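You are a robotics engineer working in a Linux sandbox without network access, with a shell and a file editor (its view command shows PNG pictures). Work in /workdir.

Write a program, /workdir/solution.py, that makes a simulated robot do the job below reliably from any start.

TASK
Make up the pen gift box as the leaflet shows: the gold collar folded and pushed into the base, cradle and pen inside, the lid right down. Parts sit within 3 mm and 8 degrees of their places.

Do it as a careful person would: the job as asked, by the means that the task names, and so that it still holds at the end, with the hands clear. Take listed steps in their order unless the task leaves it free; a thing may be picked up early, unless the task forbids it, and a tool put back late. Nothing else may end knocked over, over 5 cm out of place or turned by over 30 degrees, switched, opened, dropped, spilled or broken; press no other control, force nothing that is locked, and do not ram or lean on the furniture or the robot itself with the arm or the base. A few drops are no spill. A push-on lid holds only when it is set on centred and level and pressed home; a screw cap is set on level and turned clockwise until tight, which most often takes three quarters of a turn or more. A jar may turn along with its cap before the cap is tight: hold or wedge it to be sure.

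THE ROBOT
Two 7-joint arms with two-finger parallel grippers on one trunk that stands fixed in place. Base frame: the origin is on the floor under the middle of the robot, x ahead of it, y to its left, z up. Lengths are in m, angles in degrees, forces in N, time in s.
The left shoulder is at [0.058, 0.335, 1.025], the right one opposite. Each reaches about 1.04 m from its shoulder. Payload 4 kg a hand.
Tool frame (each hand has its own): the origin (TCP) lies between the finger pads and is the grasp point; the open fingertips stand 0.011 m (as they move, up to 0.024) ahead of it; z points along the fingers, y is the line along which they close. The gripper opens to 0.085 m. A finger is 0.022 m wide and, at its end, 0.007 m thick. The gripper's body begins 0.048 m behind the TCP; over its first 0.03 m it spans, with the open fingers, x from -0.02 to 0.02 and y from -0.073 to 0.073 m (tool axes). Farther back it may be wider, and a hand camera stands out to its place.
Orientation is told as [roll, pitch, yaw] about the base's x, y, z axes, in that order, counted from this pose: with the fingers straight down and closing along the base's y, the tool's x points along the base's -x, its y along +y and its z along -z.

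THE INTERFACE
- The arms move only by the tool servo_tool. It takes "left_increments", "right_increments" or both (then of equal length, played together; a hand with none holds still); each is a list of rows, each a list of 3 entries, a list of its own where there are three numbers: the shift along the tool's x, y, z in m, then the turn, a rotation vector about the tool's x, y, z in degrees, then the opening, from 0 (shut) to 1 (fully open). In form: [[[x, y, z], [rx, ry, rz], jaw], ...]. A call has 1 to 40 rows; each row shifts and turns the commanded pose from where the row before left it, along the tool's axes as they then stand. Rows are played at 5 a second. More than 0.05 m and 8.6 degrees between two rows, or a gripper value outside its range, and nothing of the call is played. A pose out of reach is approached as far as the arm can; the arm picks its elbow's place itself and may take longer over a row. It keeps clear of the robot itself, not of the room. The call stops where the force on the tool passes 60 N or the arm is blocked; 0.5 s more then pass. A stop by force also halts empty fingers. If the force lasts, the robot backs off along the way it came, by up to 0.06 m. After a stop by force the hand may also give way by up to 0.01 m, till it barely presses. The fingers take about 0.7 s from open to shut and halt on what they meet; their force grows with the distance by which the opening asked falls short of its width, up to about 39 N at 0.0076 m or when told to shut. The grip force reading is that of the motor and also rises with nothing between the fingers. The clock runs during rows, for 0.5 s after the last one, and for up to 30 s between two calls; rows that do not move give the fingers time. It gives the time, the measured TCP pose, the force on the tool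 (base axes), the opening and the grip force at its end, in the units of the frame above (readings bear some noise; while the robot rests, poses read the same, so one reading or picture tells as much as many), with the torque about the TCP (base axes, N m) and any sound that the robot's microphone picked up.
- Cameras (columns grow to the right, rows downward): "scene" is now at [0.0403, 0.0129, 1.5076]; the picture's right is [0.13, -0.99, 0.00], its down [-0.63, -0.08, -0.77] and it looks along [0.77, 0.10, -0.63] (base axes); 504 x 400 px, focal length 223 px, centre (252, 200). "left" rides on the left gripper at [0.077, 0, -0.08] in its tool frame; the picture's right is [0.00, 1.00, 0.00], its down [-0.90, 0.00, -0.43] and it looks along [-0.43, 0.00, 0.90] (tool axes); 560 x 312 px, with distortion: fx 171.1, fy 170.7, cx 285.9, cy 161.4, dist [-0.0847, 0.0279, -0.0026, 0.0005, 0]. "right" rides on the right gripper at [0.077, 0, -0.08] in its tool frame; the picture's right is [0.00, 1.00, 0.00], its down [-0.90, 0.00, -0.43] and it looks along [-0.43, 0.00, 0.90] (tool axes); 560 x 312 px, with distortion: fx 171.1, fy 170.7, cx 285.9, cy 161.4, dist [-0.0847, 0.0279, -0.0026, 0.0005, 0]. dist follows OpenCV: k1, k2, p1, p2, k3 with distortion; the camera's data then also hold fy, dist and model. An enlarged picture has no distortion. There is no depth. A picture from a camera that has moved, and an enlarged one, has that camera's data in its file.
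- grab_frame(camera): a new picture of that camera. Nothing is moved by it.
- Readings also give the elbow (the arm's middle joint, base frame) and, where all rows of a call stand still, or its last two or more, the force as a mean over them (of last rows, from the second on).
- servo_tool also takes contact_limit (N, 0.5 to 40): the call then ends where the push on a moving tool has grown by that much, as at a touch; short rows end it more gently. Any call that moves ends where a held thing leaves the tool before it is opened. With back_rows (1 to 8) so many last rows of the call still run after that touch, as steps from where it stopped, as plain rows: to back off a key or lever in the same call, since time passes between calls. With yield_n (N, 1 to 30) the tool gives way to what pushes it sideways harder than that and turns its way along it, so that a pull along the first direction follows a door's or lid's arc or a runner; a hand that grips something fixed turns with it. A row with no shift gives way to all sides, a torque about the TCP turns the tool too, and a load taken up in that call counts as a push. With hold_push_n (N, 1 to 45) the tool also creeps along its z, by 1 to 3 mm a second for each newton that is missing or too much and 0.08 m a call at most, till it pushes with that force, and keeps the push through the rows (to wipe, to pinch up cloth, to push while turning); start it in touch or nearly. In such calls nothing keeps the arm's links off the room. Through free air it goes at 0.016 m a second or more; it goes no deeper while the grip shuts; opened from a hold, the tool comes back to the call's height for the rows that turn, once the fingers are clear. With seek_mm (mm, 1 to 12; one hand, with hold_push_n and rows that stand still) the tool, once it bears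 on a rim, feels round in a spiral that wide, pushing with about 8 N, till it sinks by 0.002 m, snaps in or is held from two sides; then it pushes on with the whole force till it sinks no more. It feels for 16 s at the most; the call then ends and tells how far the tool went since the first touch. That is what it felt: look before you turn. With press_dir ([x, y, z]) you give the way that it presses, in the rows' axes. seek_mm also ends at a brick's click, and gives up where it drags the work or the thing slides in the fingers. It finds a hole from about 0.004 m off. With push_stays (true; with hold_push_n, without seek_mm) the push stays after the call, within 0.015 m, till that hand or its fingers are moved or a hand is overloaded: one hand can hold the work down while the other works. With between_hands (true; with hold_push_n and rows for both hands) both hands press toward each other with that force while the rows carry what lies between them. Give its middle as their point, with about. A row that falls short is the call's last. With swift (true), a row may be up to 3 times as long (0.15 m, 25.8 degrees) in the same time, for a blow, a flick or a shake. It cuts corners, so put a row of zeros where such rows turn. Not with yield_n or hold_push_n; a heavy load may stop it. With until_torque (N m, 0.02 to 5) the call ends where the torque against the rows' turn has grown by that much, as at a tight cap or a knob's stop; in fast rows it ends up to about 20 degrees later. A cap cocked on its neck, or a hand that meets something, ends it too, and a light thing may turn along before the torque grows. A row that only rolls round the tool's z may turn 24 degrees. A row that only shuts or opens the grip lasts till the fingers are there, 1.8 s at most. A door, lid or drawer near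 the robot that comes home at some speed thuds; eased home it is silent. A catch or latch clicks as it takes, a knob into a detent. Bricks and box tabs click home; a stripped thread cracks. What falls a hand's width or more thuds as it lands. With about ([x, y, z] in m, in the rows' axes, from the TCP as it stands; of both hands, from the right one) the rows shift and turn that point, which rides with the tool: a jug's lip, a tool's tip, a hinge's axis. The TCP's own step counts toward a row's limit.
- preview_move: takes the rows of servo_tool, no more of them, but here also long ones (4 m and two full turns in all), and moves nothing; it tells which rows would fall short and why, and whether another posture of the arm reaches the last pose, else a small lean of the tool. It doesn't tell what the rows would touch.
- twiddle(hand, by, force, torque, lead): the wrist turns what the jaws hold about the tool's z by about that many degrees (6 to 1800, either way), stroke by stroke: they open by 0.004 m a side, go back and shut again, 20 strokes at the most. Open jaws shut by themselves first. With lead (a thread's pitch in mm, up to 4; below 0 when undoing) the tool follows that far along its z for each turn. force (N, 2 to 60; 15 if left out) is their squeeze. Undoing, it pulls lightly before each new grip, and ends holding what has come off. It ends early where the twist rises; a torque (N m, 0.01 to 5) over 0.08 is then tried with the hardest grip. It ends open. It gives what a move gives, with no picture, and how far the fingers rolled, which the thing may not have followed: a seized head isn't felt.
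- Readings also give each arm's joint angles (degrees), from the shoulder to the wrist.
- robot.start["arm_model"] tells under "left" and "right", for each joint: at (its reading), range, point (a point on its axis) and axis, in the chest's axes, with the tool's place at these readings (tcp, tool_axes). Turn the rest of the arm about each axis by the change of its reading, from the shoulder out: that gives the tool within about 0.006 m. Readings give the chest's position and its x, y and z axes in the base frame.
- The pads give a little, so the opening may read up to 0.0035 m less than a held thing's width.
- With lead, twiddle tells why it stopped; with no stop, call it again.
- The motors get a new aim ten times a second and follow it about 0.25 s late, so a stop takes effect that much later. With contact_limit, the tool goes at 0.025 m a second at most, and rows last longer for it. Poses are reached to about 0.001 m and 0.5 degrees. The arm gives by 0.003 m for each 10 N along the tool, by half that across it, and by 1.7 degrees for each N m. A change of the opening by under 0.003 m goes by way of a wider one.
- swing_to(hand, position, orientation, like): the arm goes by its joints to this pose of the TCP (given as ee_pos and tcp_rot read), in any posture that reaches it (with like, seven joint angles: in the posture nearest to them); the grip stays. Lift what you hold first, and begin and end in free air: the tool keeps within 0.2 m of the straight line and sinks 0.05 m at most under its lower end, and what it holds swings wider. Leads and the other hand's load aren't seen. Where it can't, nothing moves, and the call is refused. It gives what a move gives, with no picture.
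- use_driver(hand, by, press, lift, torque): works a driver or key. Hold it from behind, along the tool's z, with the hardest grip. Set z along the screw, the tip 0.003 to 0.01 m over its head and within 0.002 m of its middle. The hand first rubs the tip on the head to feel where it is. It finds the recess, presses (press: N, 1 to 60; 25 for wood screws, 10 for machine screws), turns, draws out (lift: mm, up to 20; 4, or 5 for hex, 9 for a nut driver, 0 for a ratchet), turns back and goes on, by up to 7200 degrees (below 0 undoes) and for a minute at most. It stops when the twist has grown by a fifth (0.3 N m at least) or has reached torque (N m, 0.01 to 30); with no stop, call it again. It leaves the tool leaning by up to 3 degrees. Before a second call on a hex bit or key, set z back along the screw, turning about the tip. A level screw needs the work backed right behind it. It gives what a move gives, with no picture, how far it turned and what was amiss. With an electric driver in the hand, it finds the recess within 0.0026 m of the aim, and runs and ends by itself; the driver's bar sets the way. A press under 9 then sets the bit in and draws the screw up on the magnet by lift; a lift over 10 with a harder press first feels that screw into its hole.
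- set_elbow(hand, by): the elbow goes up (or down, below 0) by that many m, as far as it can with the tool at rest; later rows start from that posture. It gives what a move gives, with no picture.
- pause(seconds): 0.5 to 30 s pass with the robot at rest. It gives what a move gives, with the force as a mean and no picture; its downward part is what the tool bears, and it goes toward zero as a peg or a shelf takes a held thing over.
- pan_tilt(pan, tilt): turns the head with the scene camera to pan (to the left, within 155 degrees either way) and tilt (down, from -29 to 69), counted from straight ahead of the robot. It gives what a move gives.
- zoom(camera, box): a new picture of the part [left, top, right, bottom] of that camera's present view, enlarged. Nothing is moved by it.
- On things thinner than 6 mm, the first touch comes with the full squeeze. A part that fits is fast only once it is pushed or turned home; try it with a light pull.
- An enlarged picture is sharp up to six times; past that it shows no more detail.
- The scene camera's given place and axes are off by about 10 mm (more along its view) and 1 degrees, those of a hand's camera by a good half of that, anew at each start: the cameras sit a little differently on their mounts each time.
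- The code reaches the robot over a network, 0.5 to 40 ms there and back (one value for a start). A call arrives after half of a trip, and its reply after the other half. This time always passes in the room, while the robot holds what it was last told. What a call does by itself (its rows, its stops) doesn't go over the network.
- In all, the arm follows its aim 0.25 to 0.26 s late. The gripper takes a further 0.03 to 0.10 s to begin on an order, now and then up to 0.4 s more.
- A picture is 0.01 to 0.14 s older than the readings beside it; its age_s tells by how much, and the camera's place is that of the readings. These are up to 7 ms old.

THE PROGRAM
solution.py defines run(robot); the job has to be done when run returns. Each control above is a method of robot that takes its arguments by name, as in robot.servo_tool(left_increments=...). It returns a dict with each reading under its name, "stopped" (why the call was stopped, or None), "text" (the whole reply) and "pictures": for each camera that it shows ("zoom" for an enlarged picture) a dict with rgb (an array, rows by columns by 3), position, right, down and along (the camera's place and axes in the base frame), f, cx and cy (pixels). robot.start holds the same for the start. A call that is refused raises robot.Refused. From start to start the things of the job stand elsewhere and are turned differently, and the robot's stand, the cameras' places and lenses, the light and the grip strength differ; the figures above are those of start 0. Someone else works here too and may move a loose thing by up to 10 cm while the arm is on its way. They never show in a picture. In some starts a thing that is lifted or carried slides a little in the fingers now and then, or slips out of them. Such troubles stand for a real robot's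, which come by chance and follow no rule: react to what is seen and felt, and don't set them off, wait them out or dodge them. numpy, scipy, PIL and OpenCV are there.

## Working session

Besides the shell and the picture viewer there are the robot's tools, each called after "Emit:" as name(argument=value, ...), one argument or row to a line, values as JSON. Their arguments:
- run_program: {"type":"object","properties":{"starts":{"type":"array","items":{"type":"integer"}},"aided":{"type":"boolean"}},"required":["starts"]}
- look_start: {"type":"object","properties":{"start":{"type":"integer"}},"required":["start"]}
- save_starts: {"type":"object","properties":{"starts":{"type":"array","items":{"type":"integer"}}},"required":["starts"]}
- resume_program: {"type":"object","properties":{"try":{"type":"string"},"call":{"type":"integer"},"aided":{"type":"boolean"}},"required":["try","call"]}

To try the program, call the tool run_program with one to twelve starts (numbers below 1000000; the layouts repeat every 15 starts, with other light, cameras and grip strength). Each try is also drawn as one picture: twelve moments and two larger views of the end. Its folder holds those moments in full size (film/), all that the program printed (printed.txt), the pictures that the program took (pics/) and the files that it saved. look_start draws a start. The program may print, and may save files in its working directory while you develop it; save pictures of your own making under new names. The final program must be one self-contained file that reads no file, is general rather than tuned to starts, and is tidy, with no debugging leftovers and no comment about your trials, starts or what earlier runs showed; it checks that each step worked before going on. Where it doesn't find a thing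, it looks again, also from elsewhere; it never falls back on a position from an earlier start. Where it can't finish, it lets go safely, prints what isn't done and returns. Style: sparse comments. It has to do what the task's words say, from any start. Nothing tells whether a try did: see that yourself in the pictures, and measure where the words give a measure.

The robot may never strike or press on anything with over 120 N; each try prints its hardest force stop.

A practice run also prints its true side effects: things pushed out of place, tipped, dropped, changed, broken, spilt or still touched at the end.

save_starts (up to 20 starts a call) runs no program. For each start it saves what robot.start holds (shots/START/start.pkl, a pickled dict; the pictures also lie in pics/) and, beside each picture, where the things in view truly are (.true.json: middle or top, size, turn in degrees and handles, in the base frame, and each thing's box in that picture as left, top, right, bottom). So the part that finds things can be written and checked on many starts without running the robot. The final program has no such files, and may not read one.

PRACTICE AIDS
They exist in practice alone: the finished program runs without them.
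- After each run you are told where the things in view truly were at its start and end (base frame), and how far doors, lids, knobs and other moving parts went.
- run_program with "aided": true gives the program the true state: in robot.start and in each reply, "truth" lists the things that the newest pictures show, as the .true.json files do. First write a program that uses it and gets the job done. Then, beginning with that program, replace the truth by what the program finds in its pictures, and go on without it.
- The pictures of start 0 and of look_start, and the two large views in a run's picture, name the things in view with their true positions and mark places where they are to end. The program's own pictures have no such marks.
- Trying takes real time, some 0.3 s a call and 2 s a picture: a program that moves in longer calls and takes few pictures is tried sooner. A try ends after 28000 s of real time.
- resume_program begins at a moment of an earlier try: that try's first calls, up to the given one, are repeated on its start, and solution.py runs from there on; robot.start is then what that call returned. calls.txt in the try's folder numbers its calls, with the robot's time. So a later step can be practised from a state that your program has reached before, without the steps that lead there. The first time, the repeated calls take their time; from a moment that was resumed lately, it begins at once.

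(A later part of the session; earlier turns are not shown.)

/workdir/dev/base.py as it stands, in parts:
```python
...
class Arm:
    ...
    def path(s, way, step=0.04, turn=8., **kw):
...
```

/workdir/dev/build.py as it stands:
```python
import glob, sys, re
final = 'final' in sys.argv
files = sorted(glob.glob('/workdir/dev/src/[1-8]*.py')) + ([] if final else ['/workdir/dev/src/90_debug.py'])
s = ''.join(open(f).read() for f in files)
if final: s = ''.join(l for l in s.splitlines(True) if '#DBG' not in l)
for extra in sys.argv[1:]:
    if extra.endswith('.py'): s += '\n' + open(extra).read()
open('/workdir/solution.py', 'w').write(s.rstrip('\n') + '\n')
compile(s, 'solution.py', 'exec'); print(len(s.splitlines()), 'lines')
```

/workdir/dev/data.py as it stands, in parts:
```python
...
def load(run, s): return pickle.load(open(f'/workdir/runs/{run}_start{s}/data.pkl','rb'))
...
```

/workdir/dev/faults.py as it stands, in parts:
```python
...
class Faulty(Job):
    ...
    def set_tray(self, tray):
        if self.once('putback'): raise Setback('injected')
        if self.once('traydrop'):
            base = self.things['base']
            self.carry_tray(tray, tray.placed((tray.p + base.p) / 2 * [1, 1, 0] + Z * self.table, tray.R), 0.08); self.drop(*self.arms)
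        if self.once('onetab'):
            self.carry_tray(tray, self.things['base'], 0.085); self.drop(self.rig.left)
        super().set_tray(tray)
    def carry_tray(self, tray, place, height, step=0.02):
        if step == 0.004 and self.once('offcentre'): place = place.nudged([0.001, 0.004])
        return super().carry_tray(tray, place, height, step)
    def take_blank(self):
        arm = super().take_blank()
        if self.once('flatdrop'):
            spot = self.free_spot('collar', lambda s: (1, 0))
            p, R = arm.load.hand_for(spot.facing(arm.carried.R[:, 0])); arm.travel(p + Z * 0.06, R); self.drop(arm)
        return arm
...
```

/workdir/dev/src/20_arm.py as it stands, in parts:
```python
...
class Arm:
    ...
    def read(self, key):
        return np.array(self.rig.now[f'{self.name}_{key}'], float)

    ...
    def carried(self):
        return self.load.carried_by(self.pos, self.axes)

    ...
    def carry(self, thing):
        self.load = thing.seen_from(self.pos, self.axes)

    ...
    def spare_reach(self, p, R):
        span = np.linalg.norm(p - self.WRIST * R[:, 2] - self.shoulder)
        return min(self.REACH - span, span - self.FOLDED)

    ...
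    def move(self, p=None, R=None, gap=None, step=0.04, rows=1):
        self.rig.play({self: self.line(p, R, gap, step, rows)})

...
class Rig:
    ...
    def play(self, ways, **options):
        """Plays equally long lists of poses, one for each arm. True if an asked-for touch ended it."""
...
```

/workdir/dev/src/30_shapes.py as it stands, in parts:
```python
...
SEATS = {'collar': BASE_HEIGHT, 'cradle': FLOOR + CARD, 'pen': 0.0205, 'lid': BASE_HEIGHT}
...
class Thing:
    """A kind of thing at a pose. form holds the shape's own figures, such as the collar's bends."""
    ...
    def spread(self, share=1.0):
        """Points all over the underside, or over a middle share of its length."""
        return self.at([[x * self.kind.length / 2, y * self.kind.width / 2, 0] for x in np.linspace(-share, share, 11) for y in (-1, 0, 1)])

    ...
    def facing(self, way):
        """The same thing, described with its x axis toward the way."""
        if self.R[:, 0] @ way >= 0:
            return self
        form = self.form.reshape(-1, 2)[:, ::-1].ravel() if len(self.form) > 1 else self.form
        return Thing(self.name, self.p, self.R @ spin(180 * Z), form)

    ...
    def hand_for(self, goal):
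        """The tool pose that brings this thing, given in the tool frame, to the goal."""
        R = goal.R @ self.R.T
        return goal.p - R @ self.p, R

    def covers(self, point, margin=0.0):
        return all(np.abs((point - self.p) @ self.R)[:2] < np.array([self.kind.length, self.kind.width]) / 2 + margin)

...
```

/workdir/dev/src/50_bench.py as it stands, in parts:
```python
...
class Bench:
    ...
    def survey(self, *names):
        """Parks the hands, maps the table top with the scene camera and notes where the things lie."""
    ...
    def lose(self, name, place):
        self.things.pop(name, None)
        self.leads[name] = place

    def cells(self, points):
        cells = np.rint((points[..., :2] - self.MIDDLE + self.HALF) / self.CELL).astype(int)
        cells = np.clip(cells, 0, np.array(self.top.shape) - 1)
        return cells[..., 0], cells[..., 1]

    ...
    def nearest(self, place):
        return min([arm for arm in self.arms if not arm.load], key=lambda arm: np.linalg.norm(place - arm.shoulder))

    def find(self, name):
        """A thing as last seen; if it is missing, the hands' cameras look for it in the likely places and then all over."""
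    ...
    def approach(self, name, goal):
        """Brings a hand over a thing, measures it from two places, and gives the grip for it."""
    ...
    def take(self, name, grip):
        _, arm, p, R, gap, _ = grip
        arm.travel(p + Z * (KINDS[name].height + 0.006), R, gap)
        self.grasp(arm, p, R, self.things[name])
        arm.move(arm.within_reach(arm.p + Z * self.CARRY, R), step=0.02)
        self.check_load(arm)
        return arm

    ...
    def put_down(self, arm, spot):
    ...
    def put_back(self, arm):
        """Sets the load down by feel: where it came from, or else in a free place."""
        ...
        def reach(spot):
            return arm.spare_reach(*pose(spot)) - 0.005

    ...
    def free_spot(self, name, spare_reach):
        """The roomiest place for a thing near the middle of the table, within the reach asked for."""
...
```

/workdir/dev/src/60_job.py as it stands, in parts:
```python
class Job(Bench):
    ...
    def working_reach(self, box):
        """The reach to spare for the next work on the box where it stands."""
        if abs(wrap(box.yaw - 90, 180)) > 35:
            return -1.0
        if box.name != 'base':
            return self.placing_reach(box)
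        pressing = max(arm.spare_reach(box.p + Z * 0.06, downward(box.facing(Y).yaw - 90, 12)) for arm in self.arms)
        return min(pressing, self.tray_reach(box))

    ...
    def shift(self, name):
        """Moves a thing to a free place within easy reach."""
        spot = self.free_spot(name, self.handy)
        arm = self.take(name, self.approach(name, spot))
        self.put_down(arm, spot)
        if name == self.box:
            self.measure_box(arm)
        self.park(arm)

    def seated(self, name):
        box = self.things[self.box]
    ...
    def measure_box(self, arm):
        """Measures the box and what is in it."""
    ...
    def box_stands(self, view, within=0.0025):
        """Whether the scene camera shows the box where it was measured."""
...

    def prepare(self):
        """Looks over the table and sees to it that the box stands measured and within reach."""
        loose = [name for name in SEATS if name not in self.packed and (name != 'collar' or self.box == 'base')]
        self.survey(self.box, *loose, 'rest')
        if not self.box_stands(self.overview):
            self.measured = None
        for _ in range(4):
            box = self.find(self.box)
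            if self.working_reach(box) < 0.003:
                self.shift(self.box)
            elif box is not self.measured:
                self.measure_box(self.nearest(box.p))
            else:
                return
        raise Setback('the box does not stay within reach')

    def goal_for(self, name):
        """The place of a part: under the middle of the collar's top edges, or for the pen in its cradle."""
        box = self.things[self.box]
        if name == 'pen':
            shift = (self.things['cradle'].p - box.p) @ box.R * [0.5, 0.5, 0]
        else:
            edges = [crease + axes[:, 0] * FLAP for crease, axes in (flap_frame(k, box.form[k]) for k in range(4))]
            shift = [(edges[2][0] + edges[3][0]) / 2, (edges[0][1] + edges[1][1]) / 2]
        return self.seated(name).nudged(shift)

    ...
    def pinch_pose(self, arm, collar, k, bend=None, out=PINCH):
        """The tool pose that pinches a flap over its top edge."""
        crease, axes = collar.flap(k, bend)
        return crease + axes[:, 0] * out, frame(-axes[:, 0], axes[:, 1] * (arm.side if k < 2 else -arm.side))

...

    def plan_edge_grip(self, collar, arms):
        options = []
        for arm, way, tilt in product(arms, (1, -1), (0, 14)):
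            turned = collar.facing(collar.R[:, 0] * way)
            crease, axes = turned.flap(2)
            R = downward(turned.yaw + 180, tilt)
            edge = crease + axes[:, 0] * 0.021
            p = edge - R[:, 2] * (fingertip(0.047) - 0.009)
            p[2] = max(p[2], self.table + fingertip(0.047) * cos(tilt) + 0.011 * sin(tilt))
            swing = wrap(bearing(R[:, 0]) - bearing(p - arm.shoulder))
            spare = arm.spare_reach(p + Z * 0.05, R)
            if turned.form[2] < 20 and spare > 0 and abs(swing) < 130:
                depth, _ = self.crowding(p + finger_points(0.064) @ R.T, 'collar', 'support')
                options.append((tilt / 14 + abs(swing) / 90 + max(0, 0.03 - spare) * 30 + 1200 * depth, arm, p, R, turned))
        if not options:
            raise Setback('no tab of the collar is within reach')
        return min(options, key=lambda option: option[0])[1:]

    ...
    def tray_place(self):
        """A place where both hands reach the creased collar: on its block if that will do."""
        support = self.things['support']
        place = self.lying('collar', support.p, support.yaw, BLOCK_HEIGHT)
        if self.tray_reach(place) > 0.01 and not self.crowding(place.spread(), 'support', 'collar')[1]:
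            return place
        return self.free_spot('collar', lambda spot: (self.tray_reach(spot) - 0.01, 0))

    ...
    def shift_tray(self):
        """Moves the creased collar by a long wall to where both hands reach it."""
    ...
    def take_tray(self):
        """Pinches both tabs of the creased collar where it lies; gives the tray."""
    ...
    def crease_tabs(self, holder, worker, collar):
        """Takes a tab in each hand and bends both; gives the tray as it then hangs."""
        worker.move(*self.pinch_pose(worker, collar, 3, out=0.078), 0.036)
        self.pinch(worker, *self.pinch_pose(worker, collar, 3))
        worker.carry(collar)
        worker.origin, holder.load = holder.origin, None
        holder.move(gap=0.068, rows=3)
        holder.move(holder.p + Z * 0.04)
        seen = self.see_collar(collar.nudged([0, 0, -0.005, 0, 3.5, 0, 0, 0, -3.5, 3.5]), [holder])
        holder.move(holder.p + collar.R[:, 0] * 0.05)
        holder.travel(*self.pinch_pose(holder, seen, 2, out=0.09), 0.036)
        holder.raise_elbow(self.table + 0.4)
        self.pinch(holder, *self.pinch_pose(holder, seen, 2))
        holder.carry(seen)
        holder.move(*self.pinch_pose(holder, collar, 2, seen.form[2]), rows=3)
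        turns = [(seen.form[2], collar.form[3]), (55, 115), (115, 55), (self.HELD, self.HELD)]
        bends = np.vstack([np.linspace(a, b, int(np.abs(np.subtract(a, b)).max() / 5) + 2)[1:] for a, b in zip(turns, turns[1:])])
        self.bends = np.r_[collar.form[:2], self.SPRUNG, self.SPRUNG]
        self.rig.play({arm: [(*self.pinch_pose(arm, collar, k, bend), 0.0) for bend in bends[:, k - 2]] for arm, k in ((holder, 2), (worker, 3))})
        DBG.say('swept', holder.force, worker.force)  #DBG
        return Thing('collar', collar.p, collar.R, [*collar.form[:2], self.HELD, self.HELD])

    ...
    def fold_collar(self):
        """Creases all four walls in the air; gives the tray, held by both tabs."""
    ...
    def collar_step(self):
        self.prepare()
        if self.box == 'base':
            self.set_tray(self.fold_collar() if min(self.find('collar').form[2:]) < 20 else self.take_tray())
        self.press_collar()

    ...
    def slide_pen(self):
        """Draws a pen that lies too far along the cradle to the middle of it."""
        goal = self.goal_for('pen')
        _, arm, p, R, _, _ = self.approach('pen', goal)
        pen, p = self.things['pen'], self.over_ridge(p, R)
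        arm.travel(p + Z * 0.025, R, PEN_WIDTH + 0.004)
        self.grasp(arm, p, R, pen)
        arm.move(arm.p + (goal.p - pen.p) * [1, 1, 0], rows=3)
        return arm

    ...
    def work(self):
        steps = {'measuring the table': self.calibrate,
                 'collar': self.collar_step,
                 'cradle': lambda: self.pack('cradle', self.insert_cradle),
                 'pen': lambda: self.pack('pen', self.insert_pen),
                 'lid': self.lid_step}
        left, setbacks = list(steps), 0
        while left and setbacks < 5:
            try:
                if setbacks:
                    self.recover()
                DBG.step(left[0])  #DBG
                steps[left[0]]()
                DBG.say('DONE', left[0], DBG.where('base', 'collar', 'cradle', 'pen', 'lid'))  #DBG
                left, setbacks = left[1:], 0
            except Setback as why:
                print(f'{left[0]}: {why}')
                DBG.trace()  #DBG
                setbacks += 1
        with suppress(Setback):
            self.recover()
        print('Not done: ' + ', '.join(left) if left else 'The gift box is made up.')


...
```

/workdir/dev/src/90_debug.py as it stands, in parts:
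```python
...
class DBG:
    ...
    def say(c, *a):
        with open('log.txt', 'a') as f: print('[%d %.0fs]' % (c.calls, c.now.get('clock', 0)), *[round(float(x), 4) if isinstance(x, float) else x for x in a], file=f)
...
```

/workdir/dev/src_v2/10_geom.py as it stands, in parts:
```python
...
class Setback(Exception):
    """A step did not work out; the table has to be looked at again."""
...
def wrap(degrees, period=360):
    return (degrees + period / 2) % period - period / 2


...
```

```bash
cd /workdir; cat > /tmp/e.py <<'EOF'
import sys; sys.path.insert(0, '/workdir')
from dev.ed import F
with F('50') as f:
    f.rep('''    def cells(self, points):''', '''    def last_place(self, name):
        return self.things[name].p if name in self.things else self.leads.get(name)

    def cells(self, points):''')
with F('60') as f:
    f.rep('''        if abs(wrap(box.yaw - 90, 180)) > 35:
            return -1.0
        if box.name''', '''        if abs(wrap(box.yaw - 90, 180)) > 35 or box.lean > 2 or box.p[2] > self.table + 0.004:
            return -1.0
        if box.name''')
    f.rep('''        arm = self.take(name, self.approach(name, spot))
        self.put_down(arm, spot)
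''', '''        if name == self.box:
            self.measured = None
        arm = self.take(name, self.approach(name, spot))
        self.put_down(arm, spot)
''')
    f.sub("    def prepare(self):", "    def goal_for", '''    def hides_box(self, name):
        """Whether a part has come to lie across the box where that was last measured."""
        hidden, place = self.box not in self.things, self.last_place(name)
        if self.measured is None or place is None or not self.measured.covers(place, 0.1) or (name in ('cradle', 'pen') and not hidden):
            return False
        box = self.things.setdefault(self.box, self.measured)
        across = any(box.covers(point, -0.004) for point in self.find(name).spread(0.9))
        if hidden and not across:
            self.lose(self.box, box.p)
        return across

    def put_aside(self, name):
        if name != 'collar':
            self.shift(name)
        elif self.creased():
            self.shift_tray()
        else:
            place = self.tray_place()
            arm = self.take_blank()
            arm.origin = place
            self.put_back(arm)

    def prepare(self, name):
        """Looks over the table before a part goes in, and sees to it that the box stands measured and within reach."""
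        loose = [part for part in SEATS if part not in self.packed and self.box in ('base', 'base' if part == 'collar' else 'box')]
        self.survey(self.box, *loose, 'rest')
        stands = self.box_stands(self.overview)
        if not stands and name in loose and self.hides_box(name):
            self.put_aside(name)
            self.survey(self.box, *loose, 'rest')
        for _ in range(4):
            box = self.find(self.box)
            if self.working_reach(box) < 0.003:
                self.shift(self.box)
            elif not stands:
                self.measure_box(self.nearest(box.p))
            else:
                return
            stands = True
        raise Setback('the box does not stay within reach')

''')
    f.rep('''        self.prepare()
        if self.box == 'base':
            self.set_tray(self.fold_collar() if min(self.find('collar').form[2:]) < 20 else self.take_tray())
''', '''        self.prepare('collar')
        if self.box == 'base':
            self.set_tray(self.take_tray() if self.creased() else self.fold_collar())
''')
    f.rep('''    def plan_edge_grip(self, collar, arms):''', '''    def creased(self):
        return min(self.find('collar').form[2:]) > 20

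    def plan_edge_grip(self, collar, arms):''')
    f.rep('''        self.prepare()
        place = self.things[name].p if name in self.things else self.leads.get(name)
''', '''        self.prepare(name)
        place = self.last_place(name)
''')
    f.rep('''        self.prepare()
        if self.box == 'box':''', '''        self.prepare('lid')
        if self.box == 'box':''')
    f.rep("arm.move(arm.p + (goal.p - pen.p) * [1, 1, 0], rows=3)", "arm.move(arm.p + Z * 0.002)\n        arm.move(arm.p + (goal.p - pen.p) * [1, 1, 0], rows=3)")
    f.rep("setbacks < 5", "setbacks < 8")
    f.sub("        self.rig.play({arm: [(*self.pinch_pose(arm, collar, k, bend), 0.0) for bend in bends[:, k - 2]]", "    def carry_tray", '''        tray = Thing('collar', collar.p, collar.R, [*collar.form[:2], self.HELD, self.HELD])
        try:
            self.rig.play({arm: [(*self.pinch_pose(arm, collar, k, bend), 0.0) for bend in bends[:, k - 2]] for arm, k in ((holder, 2), (worker, 3))})
        finally:
            for arm in self.arms:
                arm.carry(tray)
        DBG.say('swept', holder.force, worker.force)  #DBG
        return tray

''')
EOF
python3 /tmp/e.py; python3 - <<'EOF'
s = open('/workdir/dev/faults.py').read()
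s = s.replace("spot = self.free_spot('collar', lambda s: (1, 0))", "spot = self.free_spot('collar', lambda s: (arm.spare_reach(*arm.load.hand_for(s.facing(arm.carried.R[:, 0]))) - 0.02, 0))")
open('/workdir/dev/faults.py', 'w').write(s)
EOF
cat > dev/plan.py <<'EOF'
PLAN = {7: ['onetab', 'pendrop'], 1: ['flatdrop', 'lidlow'], 4: ['traydrop', 'penoff', 'lidoff'], 3: ['stationdrop', 'liddrop'], 2: ['putback', 'cradleoff']}
EOF
python3 dev/build.py dev/faults.py dev/plan.py; grep -h -A1 "FAULT" runs/030_start{16,26,29}/log.txt | grep -v "^--" | cut -c1-150; grep -h "dropped\|on rim" runs/030_start{16,26,29}/log.txt | cut -c1-200
```

```text
1855 lines
[154 224s] FAULT offcentre
[163 239s] #26 collar held right [581.1 -89.9 761.4] tilt [-0.1  0.7] [50.9 51.6 53.6 54.8] m [0.99] err [-0.9  1.1 -0.8] yaw -0.1 walls {'l': 55, 'f'
[227 309s] FAULT cradlelow
[228 311s] SLIDE velvet pen cradle [-2.2  0.3 28. ] -> [-11.2   0.2  61.8] tilt 0 z 0.755 w 0.0302 pack>insert_cradle>hover>drop
[144 215s] FAULT traydrop
[146 218s] SLIDE gold card collar [ -1.2 -71.8  76.6] -> [ -1.1 -66.4  87.4] tilt 2 z 0.809 w 0.0138 _run_code>collar_step>set_tray>drop
[301 407s] FAULT penlow
[302 409s] SLIDE lacquer pen [-0.5 -0.1 19.1] -> [-2.   1.  38.1] tilt 12 z 0.767 w 0.025 pack>insert_pen>hover>drop
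[115 166s] FAULT halfdrop
[116 168s] SLIDE gold card collar [103.9   0.3  18.2] -> [ 95.3   0.2 148.9] tilt 0 z 0.753 w 0.0607 collar_step>fold_collar>present>drop
[250 344s] FAULT cradledrop
[251 346s] SLIDE velvet pen cradle [-1.9  0.2 22.4] -> [-16.6   1.2  74.2] tilt 0 z 0.755 w 0.0299 hover>hover>check_load>drop
[163 239s] on rim 0.0021 0.6658 base[0.583, -0.091, 0.752] y90.0 t0 collar[0.582, -0.091, 0.763] y-90.0 t1
[229 313s] dropped base[0.582, -0.09, 0.752] y90.0 t0 collar[0.582, -0.089, 0.744] y-90.0 t0 cradle[0.582, -0.09, 0.755] y90.0 t0 pen[0.764, -0.237, 0.746] y-12.0 t0 lid[0.715, -0.032, 0.75] y177.0 t0
[147 220s] dropped base[0.566, -0.151, 0.752] y-90.0 t0 collar[0.582, -0.076, 0.812] y-90.0 t2 cradle[0.741, 0.269, 0.751] y-179.0 t0 pen[0.623, -0.018, 0.746] y10.0 t0 lid[0.759, -0.014, 0.75] y76.0 
[198 292s] on rim 0.0009 0.2949 base[0.566, -0.151, 0.752] y-90.0 t0 collar[0.566, -0.152, 0.763] y-89.0 t0
[303 411s] dropped base[0.566, -0.152, 0.752] y-90.0 t0 collar[0.566, -0.152, 0.744] y-90.0 t0 cradle[0.566, -0.152, 0.755] y90.0 t0 pen[0.566, -0.152, 0.767] y90.0 t12 lid[0.759, -0.014, 0.75] y76.0 
[117 169s] dropped base[0.583, 0.209, 0.752] y76.0 t0 collar[0.6, 0.002, 0.753] y-89.0 t0 cradle[0.758, 0.21, 0.751] y52.0 t0 pen[0.592, -0.154, 0.746] y13.0 t0 lid[0.872, -0.271, 0.75] y23.0 t0
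[200 287s] on rim 0.0005 0.3693 base[0.583, 0.209, 0.752] y76.0 t0 collar[0.583, 0.209, 0.762] y-104.0 t0
[252 348s] dropped base[0.584, 0.209, 0.752] y76.0 t0 collar[0.584, 0.209, 0.744] y-104.0 t0 cradle[0.584, 0.21, 0.755] y-105.0 t0 pen[0.592, -0.154, 0.746] y13.0 t0 lid[0.872, -0.271, 0.75] y23.0 t0
```

Emit:
run_program(
  starts=[22,16,19,18,17],
  aided=true,
)

```text
start 22: the program ran to its end; ended at 712 s after 512 calls; force stops 0; side effects: none; picture: runs/031_start22/film.png
truly, at the start (base frame, m): pen box base middle [0.783, 0.039, 0.752], turned -86.0 degrees; gold card collar middle [0.637, -0.064, 0.753], turned -80.0 degrees; velvet pen cradle middle [0.756, 0.229, 0.751], turned -119.0 degrees; lacquer pen middle [0.594, -0.321, 0.749], turned -17.0 degrees; pen box lid middle [0.843, -0.19, 0.75], turned -99.0 degrees; gold card collar left wall middle [0.62, 0.033, 0.753], turned to -0.0 degrees (shut 90.0, open 0.0); gold card collar front wall middle [0.596, -0.071, 0.753], turned to -0.0 degrees (shut 90.0, open 0.0); gold card collar back wall middle [0.679, -0.056, 0.753], turned to -0.0 degrees (shut 90.0, open 0.0); pen rest middle [0.634, -0.32, 0.745], turned -82.0 degrees; gold card collar right wall middle [0.655, -0.161, 0.753], turned to -0.0 degrees (shut 90.0, open 0.0)
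truly, at the end (base frame, m): pen box base middle [0.573, 0.163, 0.752], turned -91.0 degrees; gold card collar middle [0.573, 0.163, 0.744], turned -91.0 degrees; velvet pen cradle middle [0.572, 0.163, 0.755], turned 89.0 degrees; lacquer pen middle [0.572, 0.163, 0.767], turned 89.0 degrees; pen box lid middle [0.573, 0.164, 0.774], turned -91.0 degrees; pen rest middle [0.634, -0.32, 0.745], turned -82.0 degrees; gold card collar left wall middle [0.574, 0.246, 0.76], turned to 87.7 degrees (shut 90.0, open 0.0); gold card collar front wall middle [0.547, 0.164, 0.76], turned to 89.6 degrees (shut 90.0, open 0.0); gold card collar back wall middle [0.599, 0.163, 0.76], turned to 88.4 degrees (shut 90.0, open 0.0)
truly, parts that move: gold card collar left wall turns from 90 (shut) to 0 (open) degrees: -0 at the start, -4 to 96.9 on the way, 87.7 at the end; gold card collar front wall turns from 90 (shut) to 0 (open) degrees: -0 at the start, -0 to 90 on the way, 89.6 at the end; gold card collar back wall turns from 90 (shut) to 0 (open) degrees: -0 at the start, -0 to 88.6 on the way, 88.4 at the end; gold card collar right wall turns from 90 (shut) to 0 (open) degrees: -0 at the start, -5 to 90.8 on the way, 90.7 at the end
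collar: the held thing left the tool
collar: the collar does not sit squarely on the base
pen: the held thing left the tool
lid: the fingers missed the lid
lid: the fingers missed the lid
lid: the lid sits askew in the fingers
The gift box is made up.

start 16: the program ran to its end; ended at 554 s after 422 calls; force stops 0; side effects: none; picture: runs/031_start16/film.png
truly, at the start (base frame, m): pen box base middle [0.817, 0.106, 0.752], turned 122.0 degrees; gold card collar middle [0.658, 0.16, 0.753], turned -80.0 degrees; velvet pen cradle middle [0.771, 0.315, 0.751], turned -175.0 degrees; lacquer pen middle [0.764, -0.237, 0.746], turned -12.0 degrees; pen box lid middle [0.715, -0.032, 0.75], turned 177.0 degrees; pen rest middle [0.65, -0.2, 0.745], turned -90.0 degrees; gold card collar left wall middle [0.641, 0.258, 0.753], turned to -0.0 degrees (shut 90.0, open 0.0); gold card collar front wall middle [0.617, 0.153, 0.753], turned to -0.0 degrees (shut 90.0, open 0.0); gold card collar back wall middle [0.699, 0.168, 0.753], turned to -0.0 degrees (shut 90.0, open 0.0); gold card collar right wall middle [0.675, 0.063, 0.753], turned to -0.0 degrees (shut 90.0, open 0.0)
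truly, at the end (base frame, m): pen box base middle [0.584, -0.089, 0.752], turned 91.0 degrees; gold card collar middle [0.584, -0.089, 0.744], turned -89.0 degrees; velvet pen cradle middle [0.584, -0.089, 0.755], turned 91.0 degrees; lacquer pen middle [0.584, -0.089, 0.767], turned 91.0 degrees; pen box lid middle [0.584, -0.089, 0.774], turned 91.0 degrees; gold card collar right wall middle [0.585, -0.171, 0.76], turned to 87.8 degrees (shut 90.0, open 0.0); pen rest middle [0.65, -0.2, 0.745], turned -90.0 degrees
truly, parts that move: gold card collar left wall turns from 90 (shut) to 0 (open) degrees: -0 at the start, -3.7 to 99.9 on the way, 90.4 at the end; gold card collar front wall turns from 90 (shut) to 0 (open) degrees: -0 at the start, -0 to 90.2 on the way, 89.6 at the end; gold card collar back wall turns from 90 (shut) to 0 (open) degrees: -0 at the start, -0 to 88.5 on the way, 88.3 at the end; gold card collar right wall turns from 90 (shut) to 0 (open) degrees: -0 at the start, -4.5 to 88.2 on the way, 87.8 at the end
collar: there is no room for the collar
pen: the pen has slipped out
lid: the held thing left the tool
The gift box is made up.

start 19: the program ran to its end; ended at 212 s after 138 calls; force stops 0; side effects: pb collar left is still touched; pb collar right is still touched; picture: runs/031_start19/film.png
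truly, at the start (base frame, m): pen box base middle [0.816, 0.15, 0.752], turned -13.0 degrees; gold card collar middle [0.649, 0.148, 0.753], turned -86.0 degrees; velvet pen cradle middle [0.737, 0.351, 0.751], turned -135.0 degrees; lacquer pen middle [0.628, -0.245, 0.746], turned -38.0 degrees; pen box lid middle [0.781, -0.043, 0.75], turned 50.0 degrees; gold card collar left wall middle [0.642, 0.246, 0.753], turned to -0.0 degrees (shut 90.0, open 0.0); gold card collar front wall middle [0.608, 0.145, 0.753], turned to -0.0 degrees (shut 90.0, open 0.0); gold card collar back wall middle [0.691, 0.151, 0.753], turned to -0.0 degrees (shut 90.0, open 0.0); pen rest middle [0.63, -0.131, 0.745], turned -104.0 degrees; gold card collar right wall middle [0.657, 0.049, 0.753], turned to -0.0 degrees (shut 90.0, open 0.0)
truly, at the end (base frame, m): pen box base middle [0.574, -0.03, 0.752], turned -90.0 degrees; gold card collar middle [0.588, -0.016, 0.807], turned -90.0 degrees; velvet pen cradle middle [0.737, 0.351, 0.751], turned -135.0 degrees; lacquer pen middle [0.628, -0.245, 0.746], turned -38.0 degrees; pen box lid middle [0.781, -0.043, 0.75], turned 50.0 degrees; gold card collar left wall middle [0.588, 0.074, 0.824], turned to 60.5 degrees (shut 90.0, open 0.0); gold card collar right wall middle [0.588, -0.103, 0.82], turned to 75.1 degrees (shut 90.0, open 0.0); gold card collar back wall middle [0.624, -0.016, 0.819], turned to 52.4 degrees (shut 90.0, open 0.0); gold card collar front wall middle [0.553, -0.016, 0.82], turned to 52.7 degrees (shut 90.0, open 0.0); pen rest middle [0.63, -0.131, 0.745], turned -104.0 degrees; wooden block middle [0.649, 0.148, 0.746], turned -86.0 degrees; leaflet middle [1.039, 0.088, 0.873], turned -85.0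 degrees
truly, parts that move: gold card collar left wall turns from 90 (shut) to 0 (open) degrees: -0 at the start, -3.6 to 100.3 on the way, 60.5 at the end; gold card collar front wall turns from 90 (shut) to 0 (open) degrees: -0 at the start, -0 to 60.2 on the way, 52.7 at the end; gold card collar back wall turns from 90 (shut) to 0 (open) degrees: -0 at the start, -0 to 59.3 on the way, 52.4 at the end; gold card collar right wall turns from 90 (shut) to 0 (open) degrees: -0 at the start, -4.3 to 75.1 on the way, 75.1 at the end
collar: the held thing left the tool
collar: there is no room for the collar
collar: there is no room for the collar
collar: there is no room for the collar
collar: there is no room for the collar
collar: there is no room for the collar
collar: there is no room for the collar
collar: there is no room for the collar
Not done: collar, cradle, pen, lid

start 18: the program ran to its end; ended at 365 s after 242 calls; force stops 0; side effects: none; picture: runs/031_start18/film.png
truly, at the start (base frame, m): pen box base middle [0.832, 0.013, 0.752], turned 120.0 degrees; gold card collar middle [0.684, -0.04, 0.753], turned -106.0 degrees; velvet pen cradle middle [0.768, 0.298, 0.751], turned 122.0 degrees; lacquer pen middle [0.568, -0.2, 0.751], turned -85.0 degrees; pen box lid middle [0.787, -0.297, 0.75], turned 130.0 degrees; pen rest middle [0.568, -0.2, 0.745], turned -85.0 degrees; gold card collar right wall middle [0.656, -0.134, 0.753], turned to -0.0 degrees (shut 90.0, open 0.0); gold card collar front wall middle [0.644, -0.028, 0.753], turned to -0.0 degrees (shut 90.0, open 0.0); gold card collar left wall middle [0.711, 0.055, 0.753], turned to -0.0 degrees (shut 90.0, open 0.0); gold card collar back wall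 middle [0.724, -0.051, 0.753], turned to -0.0 degrees (shut 90.0, open 0.0)
truly, at the end (base frame, m): pen box base middle [0.583, 0.045, 0.752], turned 76.0 degrees; gold card collar middle [0.781, -0.092, 0.741], turned -128.0 degrees; velvet pen cradle middle [0.768, 0.298, 0.751], turned 122.0 degrees; lacquer pen middle [0.568, -0.2, 0.751], turned -85.0 degrees; pen box lid middle [0.787, -0.297, 0.75], turned 130.0 degrees; pen rest middle [0.568, -0.2, 0.745], turned -85.0 degrees
truly, parts that move: gold card collar right wall turns from 90 (shut) to 0 (open) degrees: -0 at the start, -3.7 to -0 on the way, -0.2 at the end; gold card collar front wall turns from 90 (shut) to 0 (open) degrees: -0 at the start, -0 to 1.5 on the way, 1.4 at the end; gold card collar left wall turns from 90 (shut) to 0 (open) degrees: -0 at the start, -0 to 0.3 on the way, 0.3 at the end; gold card collar back wall turns from 90 (shut) to 0 (open) degrees: -0 at the start, -0 to -0 on the way, 0 at the end
collar: the held thing left the tool
collar: the fingers missed the collar
collar: the fingers missed the collar
collar: the fingers missed the collar
collar: the fingers missed the collar
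collar: the fingers missed the collar
collar: the fingers missed the collar
collar: the fingers missed the collar
Not done: collar, cradle, pen, lid

start 17: the program ran to its end; ended at 923 s after 659 calls; force stops 0; side effects: none; picture: runs/031_start17/film.png
truly, at the start (base frame, m): pen box base middle [0.856, 0.149, 0.752], turned 171.0 degrees; gold card collar middle [0.664, 0.11, 0.753], turned -88.0 degrees; velvet pen cradle middle [0.762, 0.315, 0.751], turned -126.0 degrees; lacquer pen middle [0.657, -0.12, 0.746], turned -118.0 degrees; pen box lid middle [0.848, -0.008, 0.75], turned 45.0 degrees; pen rest middle [0.7, -0.15, 0.745], turned -90.0 degrees; gold card collar right wall middle [0.668, 0.012, 0.753], turned to -0.0 degrees (shut 90.0, open 0.0); gold card collar front wall middle [0.623, 0.109, 0.753], turned to -0.0 degrees (shut 90.0, open 0.0); gold card collar left wall middle [0.661, 0.209, 0.753], turned to -0.0 degrees (shut 90.0, open 0.0); gold card collar back wall middle [0.706, 0.112, 0.753], turned to -0.0 degrees (shut 90.0, open 0.0)
truly, at the end (base frame, m): pen box base middle [0.604, 0.03, 0.752], turned 90.0 degrees; gold card collar middle [0.605, 0.03, 0.744], turned -90.0 degrees; velvet pen cradle middle [0.605, 0.027, 0.771], turned 90.0 degrees; lacquer pen middle [0.605, 0.032, 0.782], turned -90.0 degrees; pen box lid middle [0.848, -0.008, 0.75], turned 45.0 degrees
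truly, parts that move: gold card collar right wall turns from 90 (shut) to 0 (open) degrees: -0 at the start, -5.3 to 90.2 on the way, 89.5 at the end; gold card collar front wall turns from 90 (shut) to 0 (open) degrees: -0 at the start, -0.4 to 88.6 on the way, 86.6 at the end; gold card collar left wall turns from 90 (shut) to 0 (open) degrees: -0 at the start, -4.1 to 97 on the way, 87 at the end; gold card collar back wall turns from 90 (shut) to 0 (open) degrees: -0 at the start, -0.1 to 92 on the way, 89.3 at the end
collar: injected
collar: the fingers missed the card
pen: the pen is not in its place
pen: something beside the pen is under the fingers
pen: something beside the pen is under the fingers
pen: something beside the pen is under the fingers
pen: something beside the pen is under the fingers
pen: something beside the pen is under the fingers
pen: something beside the pen is under the fingers
pen: something beside the pen is under the fingers
Not done: pen, lid
```

```bash
cd /workdir; S() { grep -v " scene \[\|stands\|aim" | sed 's/the held thing left the tool; the commanded pose is now the measured one/LEFT/; s/walls {.*}//' | cut -c1-185; }; echo 19; sed -n '/FAULT/,$p' runs/031_start19/log.txt | S | head -7; echo 18; sed -n '/FAULT/,$p' runs/031_start18/log.txt | S | grep -v "#" | head -14; echo 17; sed -n '/FAULT put/,/missed/p' runs/031_start17/log.txt | S | tail -6;  sed -n '/FAULT cradle/,/SETBACK/p' runs/031_start17/log.txt | S | grep -v "box \|held"; echo 16; grep -B2 -A3 "pen has slipped" runs/031_start16/log.txt | S
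```

```text
19
[135 207s] FAULT traydrop
[137 210s] SLIDE gold card collar [ -0.8 -71.5  76.5] -> [ -0.6 -64.5  90.3] tilt 1 z 0.805 w 0.0128 _run_code>collar_step>set_tray>drop
[138 212s] SLIDE gold card collar [ -0.6 -64.5  90.3] -> [ -1.6 -65.8  87.6] tilt 2 z 0.807 w 0.0026 _run_code>collar_step>set_tray>drop
[138 212s] dropped base[0.574, -0.03, 0.752] y-90.0 t0 collar[0.588, -0.016, 0.807] y-90.0 t2 cradle[0.737, 0.351, 0.751] y-135.0 t0 pen[0.628, -0.245, 0.746] y-38.0 t84 lid[0.781, -0.0
[138 212s] SETBACK the held thing left the tool at work:1711 > collar_step:1577 > set_tray:1821 > drop:1816
[138 212s] SETBACK there is no room for the collar at work:1709 > recover:1676 > put_tray_back:1694 > tray_place:1371 > free_spot:1130
[138 212s] SETBACK there is no room for the collar at work:1709 > recover:1676 > put_tray_back:1694 > tray_place:1371 > free_spot:1130
18
[89 138s] FAULT stationdrop
[90 139s] SLIDE gold card collar [103.7   0.3  17. ] -> [100.4  -0.4 131. ] tilt 0 z 0.765 w 0.0594 collar_step>fold_collar>present>drop
[91 141s] dropped base[0.583, 0.045, 0.752] y76.0 t0 collar[0.598, -0.005, 0.765] y-88.0 t0 cradle[0.768, 0.298, 0.751] y122.0 t0 pen[0.568, -0.2, 0.751] y-85.0 t0 lid[0.787, -0.297, 0.
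[91 141s] SETBACK the held thing left the tool at work:1711 > collar_step:1577 > fold_collar:1543 > present:1835 > drop:1816
[96 151s] ===== collar
[98 152s] spot collar [610.   255.   740.15] 90.0 score 0.0173
[109 169s] grasp right collar width 0.0477 force 19.8 [-0.7 -0.9  0.3] [-1.04  0.46  0.58]
[110 170s] spot collar [ 799.   -105.    740.15] 60.0 score 0.0167
[140 214s] grasp right collar width 0.0406 force 0.1 [-0.1  0.1  3.4] [ 1.08 -0.04  2.6 ]
[141 216s] SETBACK the fingers missed the collar at work:1711 > collar_step:1577 > fold_collar:1537 > take_blank:1829 > take_blank:1361 > grasp:1012
[143 221s] ===== collar
[158 240s] grasp right collar width 0.0413 force 2.2 [ 0.3 -1.8  4.9] [ 1.18 -0.71  2.6 ]
[159 242s] SETBACK the fingers missed the collar at work:1711 > collar_step:1577 > fold_collar:1537 > take_blank:1829 > take_blank:1361 > grasp:1012
[161 247s] ===== collar
17
[157 244s] ===== collar
[162 250s] #23 collar  left [662.7 109.7 751.1] tilt [-0.1 -0.1] [52.3 52.2 53.5 53.6] m [1.] err [-0.3 -0.3 -1.1] yaw 0.0 
[165 253s] #24 collar  left [662.8 109.8 751.4] tilt [-0.1 -0. ] [52.3 52.6 54.4 53.9] m [1.   0.99] err [-0.2 -0.2 -0.8] yaw 0.0 
[175 269s] pinch left 0.0016 [ 0.3 -0.2  0.8] [-0.4 -0.4  0.4]
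[179 274s] pinch right 0.0 [-0.4 -0.8  0. ] [0.3 0.6 0.8]
[179 274s] SETBACK the fingers missed the card at work:1711 > collar_step:1577 > take_tray:1422 > pinch:1461
[330 471s] FAULT cradleoff
[335 477s] cradle down [-0.11 -0.13 15.39] [ 0.7 -0.8  9.1]
[353 496s] cradle down [-0.2  -0.27 15.93] [-1.3 -0.8  8.7]
[371 514s] cradle down [ 0.68 -0.63 33.05] [-1.4  1.2 10.3]
[401 553s] cradle down [0.5  0.23 1.17] [-2.7  0.4  9. ]
[410 563s] #58 cradle packed left [607.1  33.  743.9] tilt [-0.2  0. ]  m [0.93 0.88] err [ 0.1  0.  -0.1] yaw 0.1
[411 563s] DONE cradle base[0.606, 0.033, 0.752] y90.0 t0 collar[0.607, 0.032, 0.744] y-90.0 t0 cradle[0.607, 0.033, 0.755] y90.0 t0 pen[0.657, -0.12, 0.746] y-118.0 t0 lid[0.848, -0.00
[411 563s] ===== pen
[419 577s] #59 pen  right [ 657.  -119.7  739.7] tilt [-0.2  0. ] [0.] m [1.] err [ 0.1  0.4 -0.3] yaw 0.3
[420 577s] #60 rest  right [ 700.4 -149.8  739.6] tilt [ 0. -0.]  m [0.96] err [ 0.4  0.2 -0.4] yaw 0.2
[423 580s] #61 pen  right [ 657.  -120.1  739.2] tilt [-0.6  0. ] [-0.] m [1. 1.] err [ 0.1 -0.  -0.8] yaw 0.3
[423 580s] grip pen 1.5505 gap 0.026 tilt 11.3808 at [-3.67  0.   26.18] None
[430 589s] grasp right pen width 0.0117 force 42.3 [0.1 0.6 0.2] [-1.86  1.5   1.67]
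[450 606s] pen down [-0.07  0.22  0.83] [0.4 0.  2.2] pen[0.606, 0.033, 0.769] y-90.0 t34 cradle[0.608, 0.034, 0.755] y90.0 t0
[453 609s] MOVED velvet pen cradle [0.606, 0.034, 0.756] 90.0 -> [0.606, 0.032, 0.816] 90.0 tilt 3 hand 0.10 pack>insert_pen>let_go>move
[453 609s] MOVED lacquer pen [0.606, 0.034, 0.768] -90.0 -> [0.606, 0.032, 0.827] -90.0 tilt 40 hand 0.08 pack>insert_pen>let_go>move
[454 612s] MOVED velvet pen cradle [0.606, 0.032, 0.816] 90.0 -> [0.606, 0.032, 0.771] 89.0 tilt 12 hand 0.07 measure_box>measure>look_from>travel
[454 612s] MOVED lacquer pen [0.606, 0.032, 0.827] -90.0 -> [0.606, 0.036, 0.782] -91.0 tilt 57 hand 0.06 measure_box>measure>look_from>travel
[459 618s] #67 cradle packed right [606.7  32.6 744.2] tilt [ 0. -0.]  m [0.45 0.13] err [  0.7   0.6 -15.8] yaw 1.3
[459 618s] #68 pen packed right [605.9  35.  760.3] tilt [0.5 0. ] [0.3] m [0.74 0.07] err [ -0.1  -1.1 -15.7] yaw 0.3
[460 618s] SETBACK the pen is not in its place at work:1711 > <lambda>:1703 > pack:1596
16
[263 357s] grip pen 1.1196 gap 0.026 tilt 3.767 at [ 1.23  0.   25.59] None
[270 366s] grasp right pen width 0.0122 force 20.1 [1.2 0.3 0.2] [ 0.41  0.81 -0.32]
[271 367s] SETBACK the pen has slipped out at work:1711 > <lambda>:1703 > pack:1595 > insert_pen:1631 > fetch:1272 > take:1045 > check_load:1839 > check_load:1052
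[275 374s] ===== pen
```

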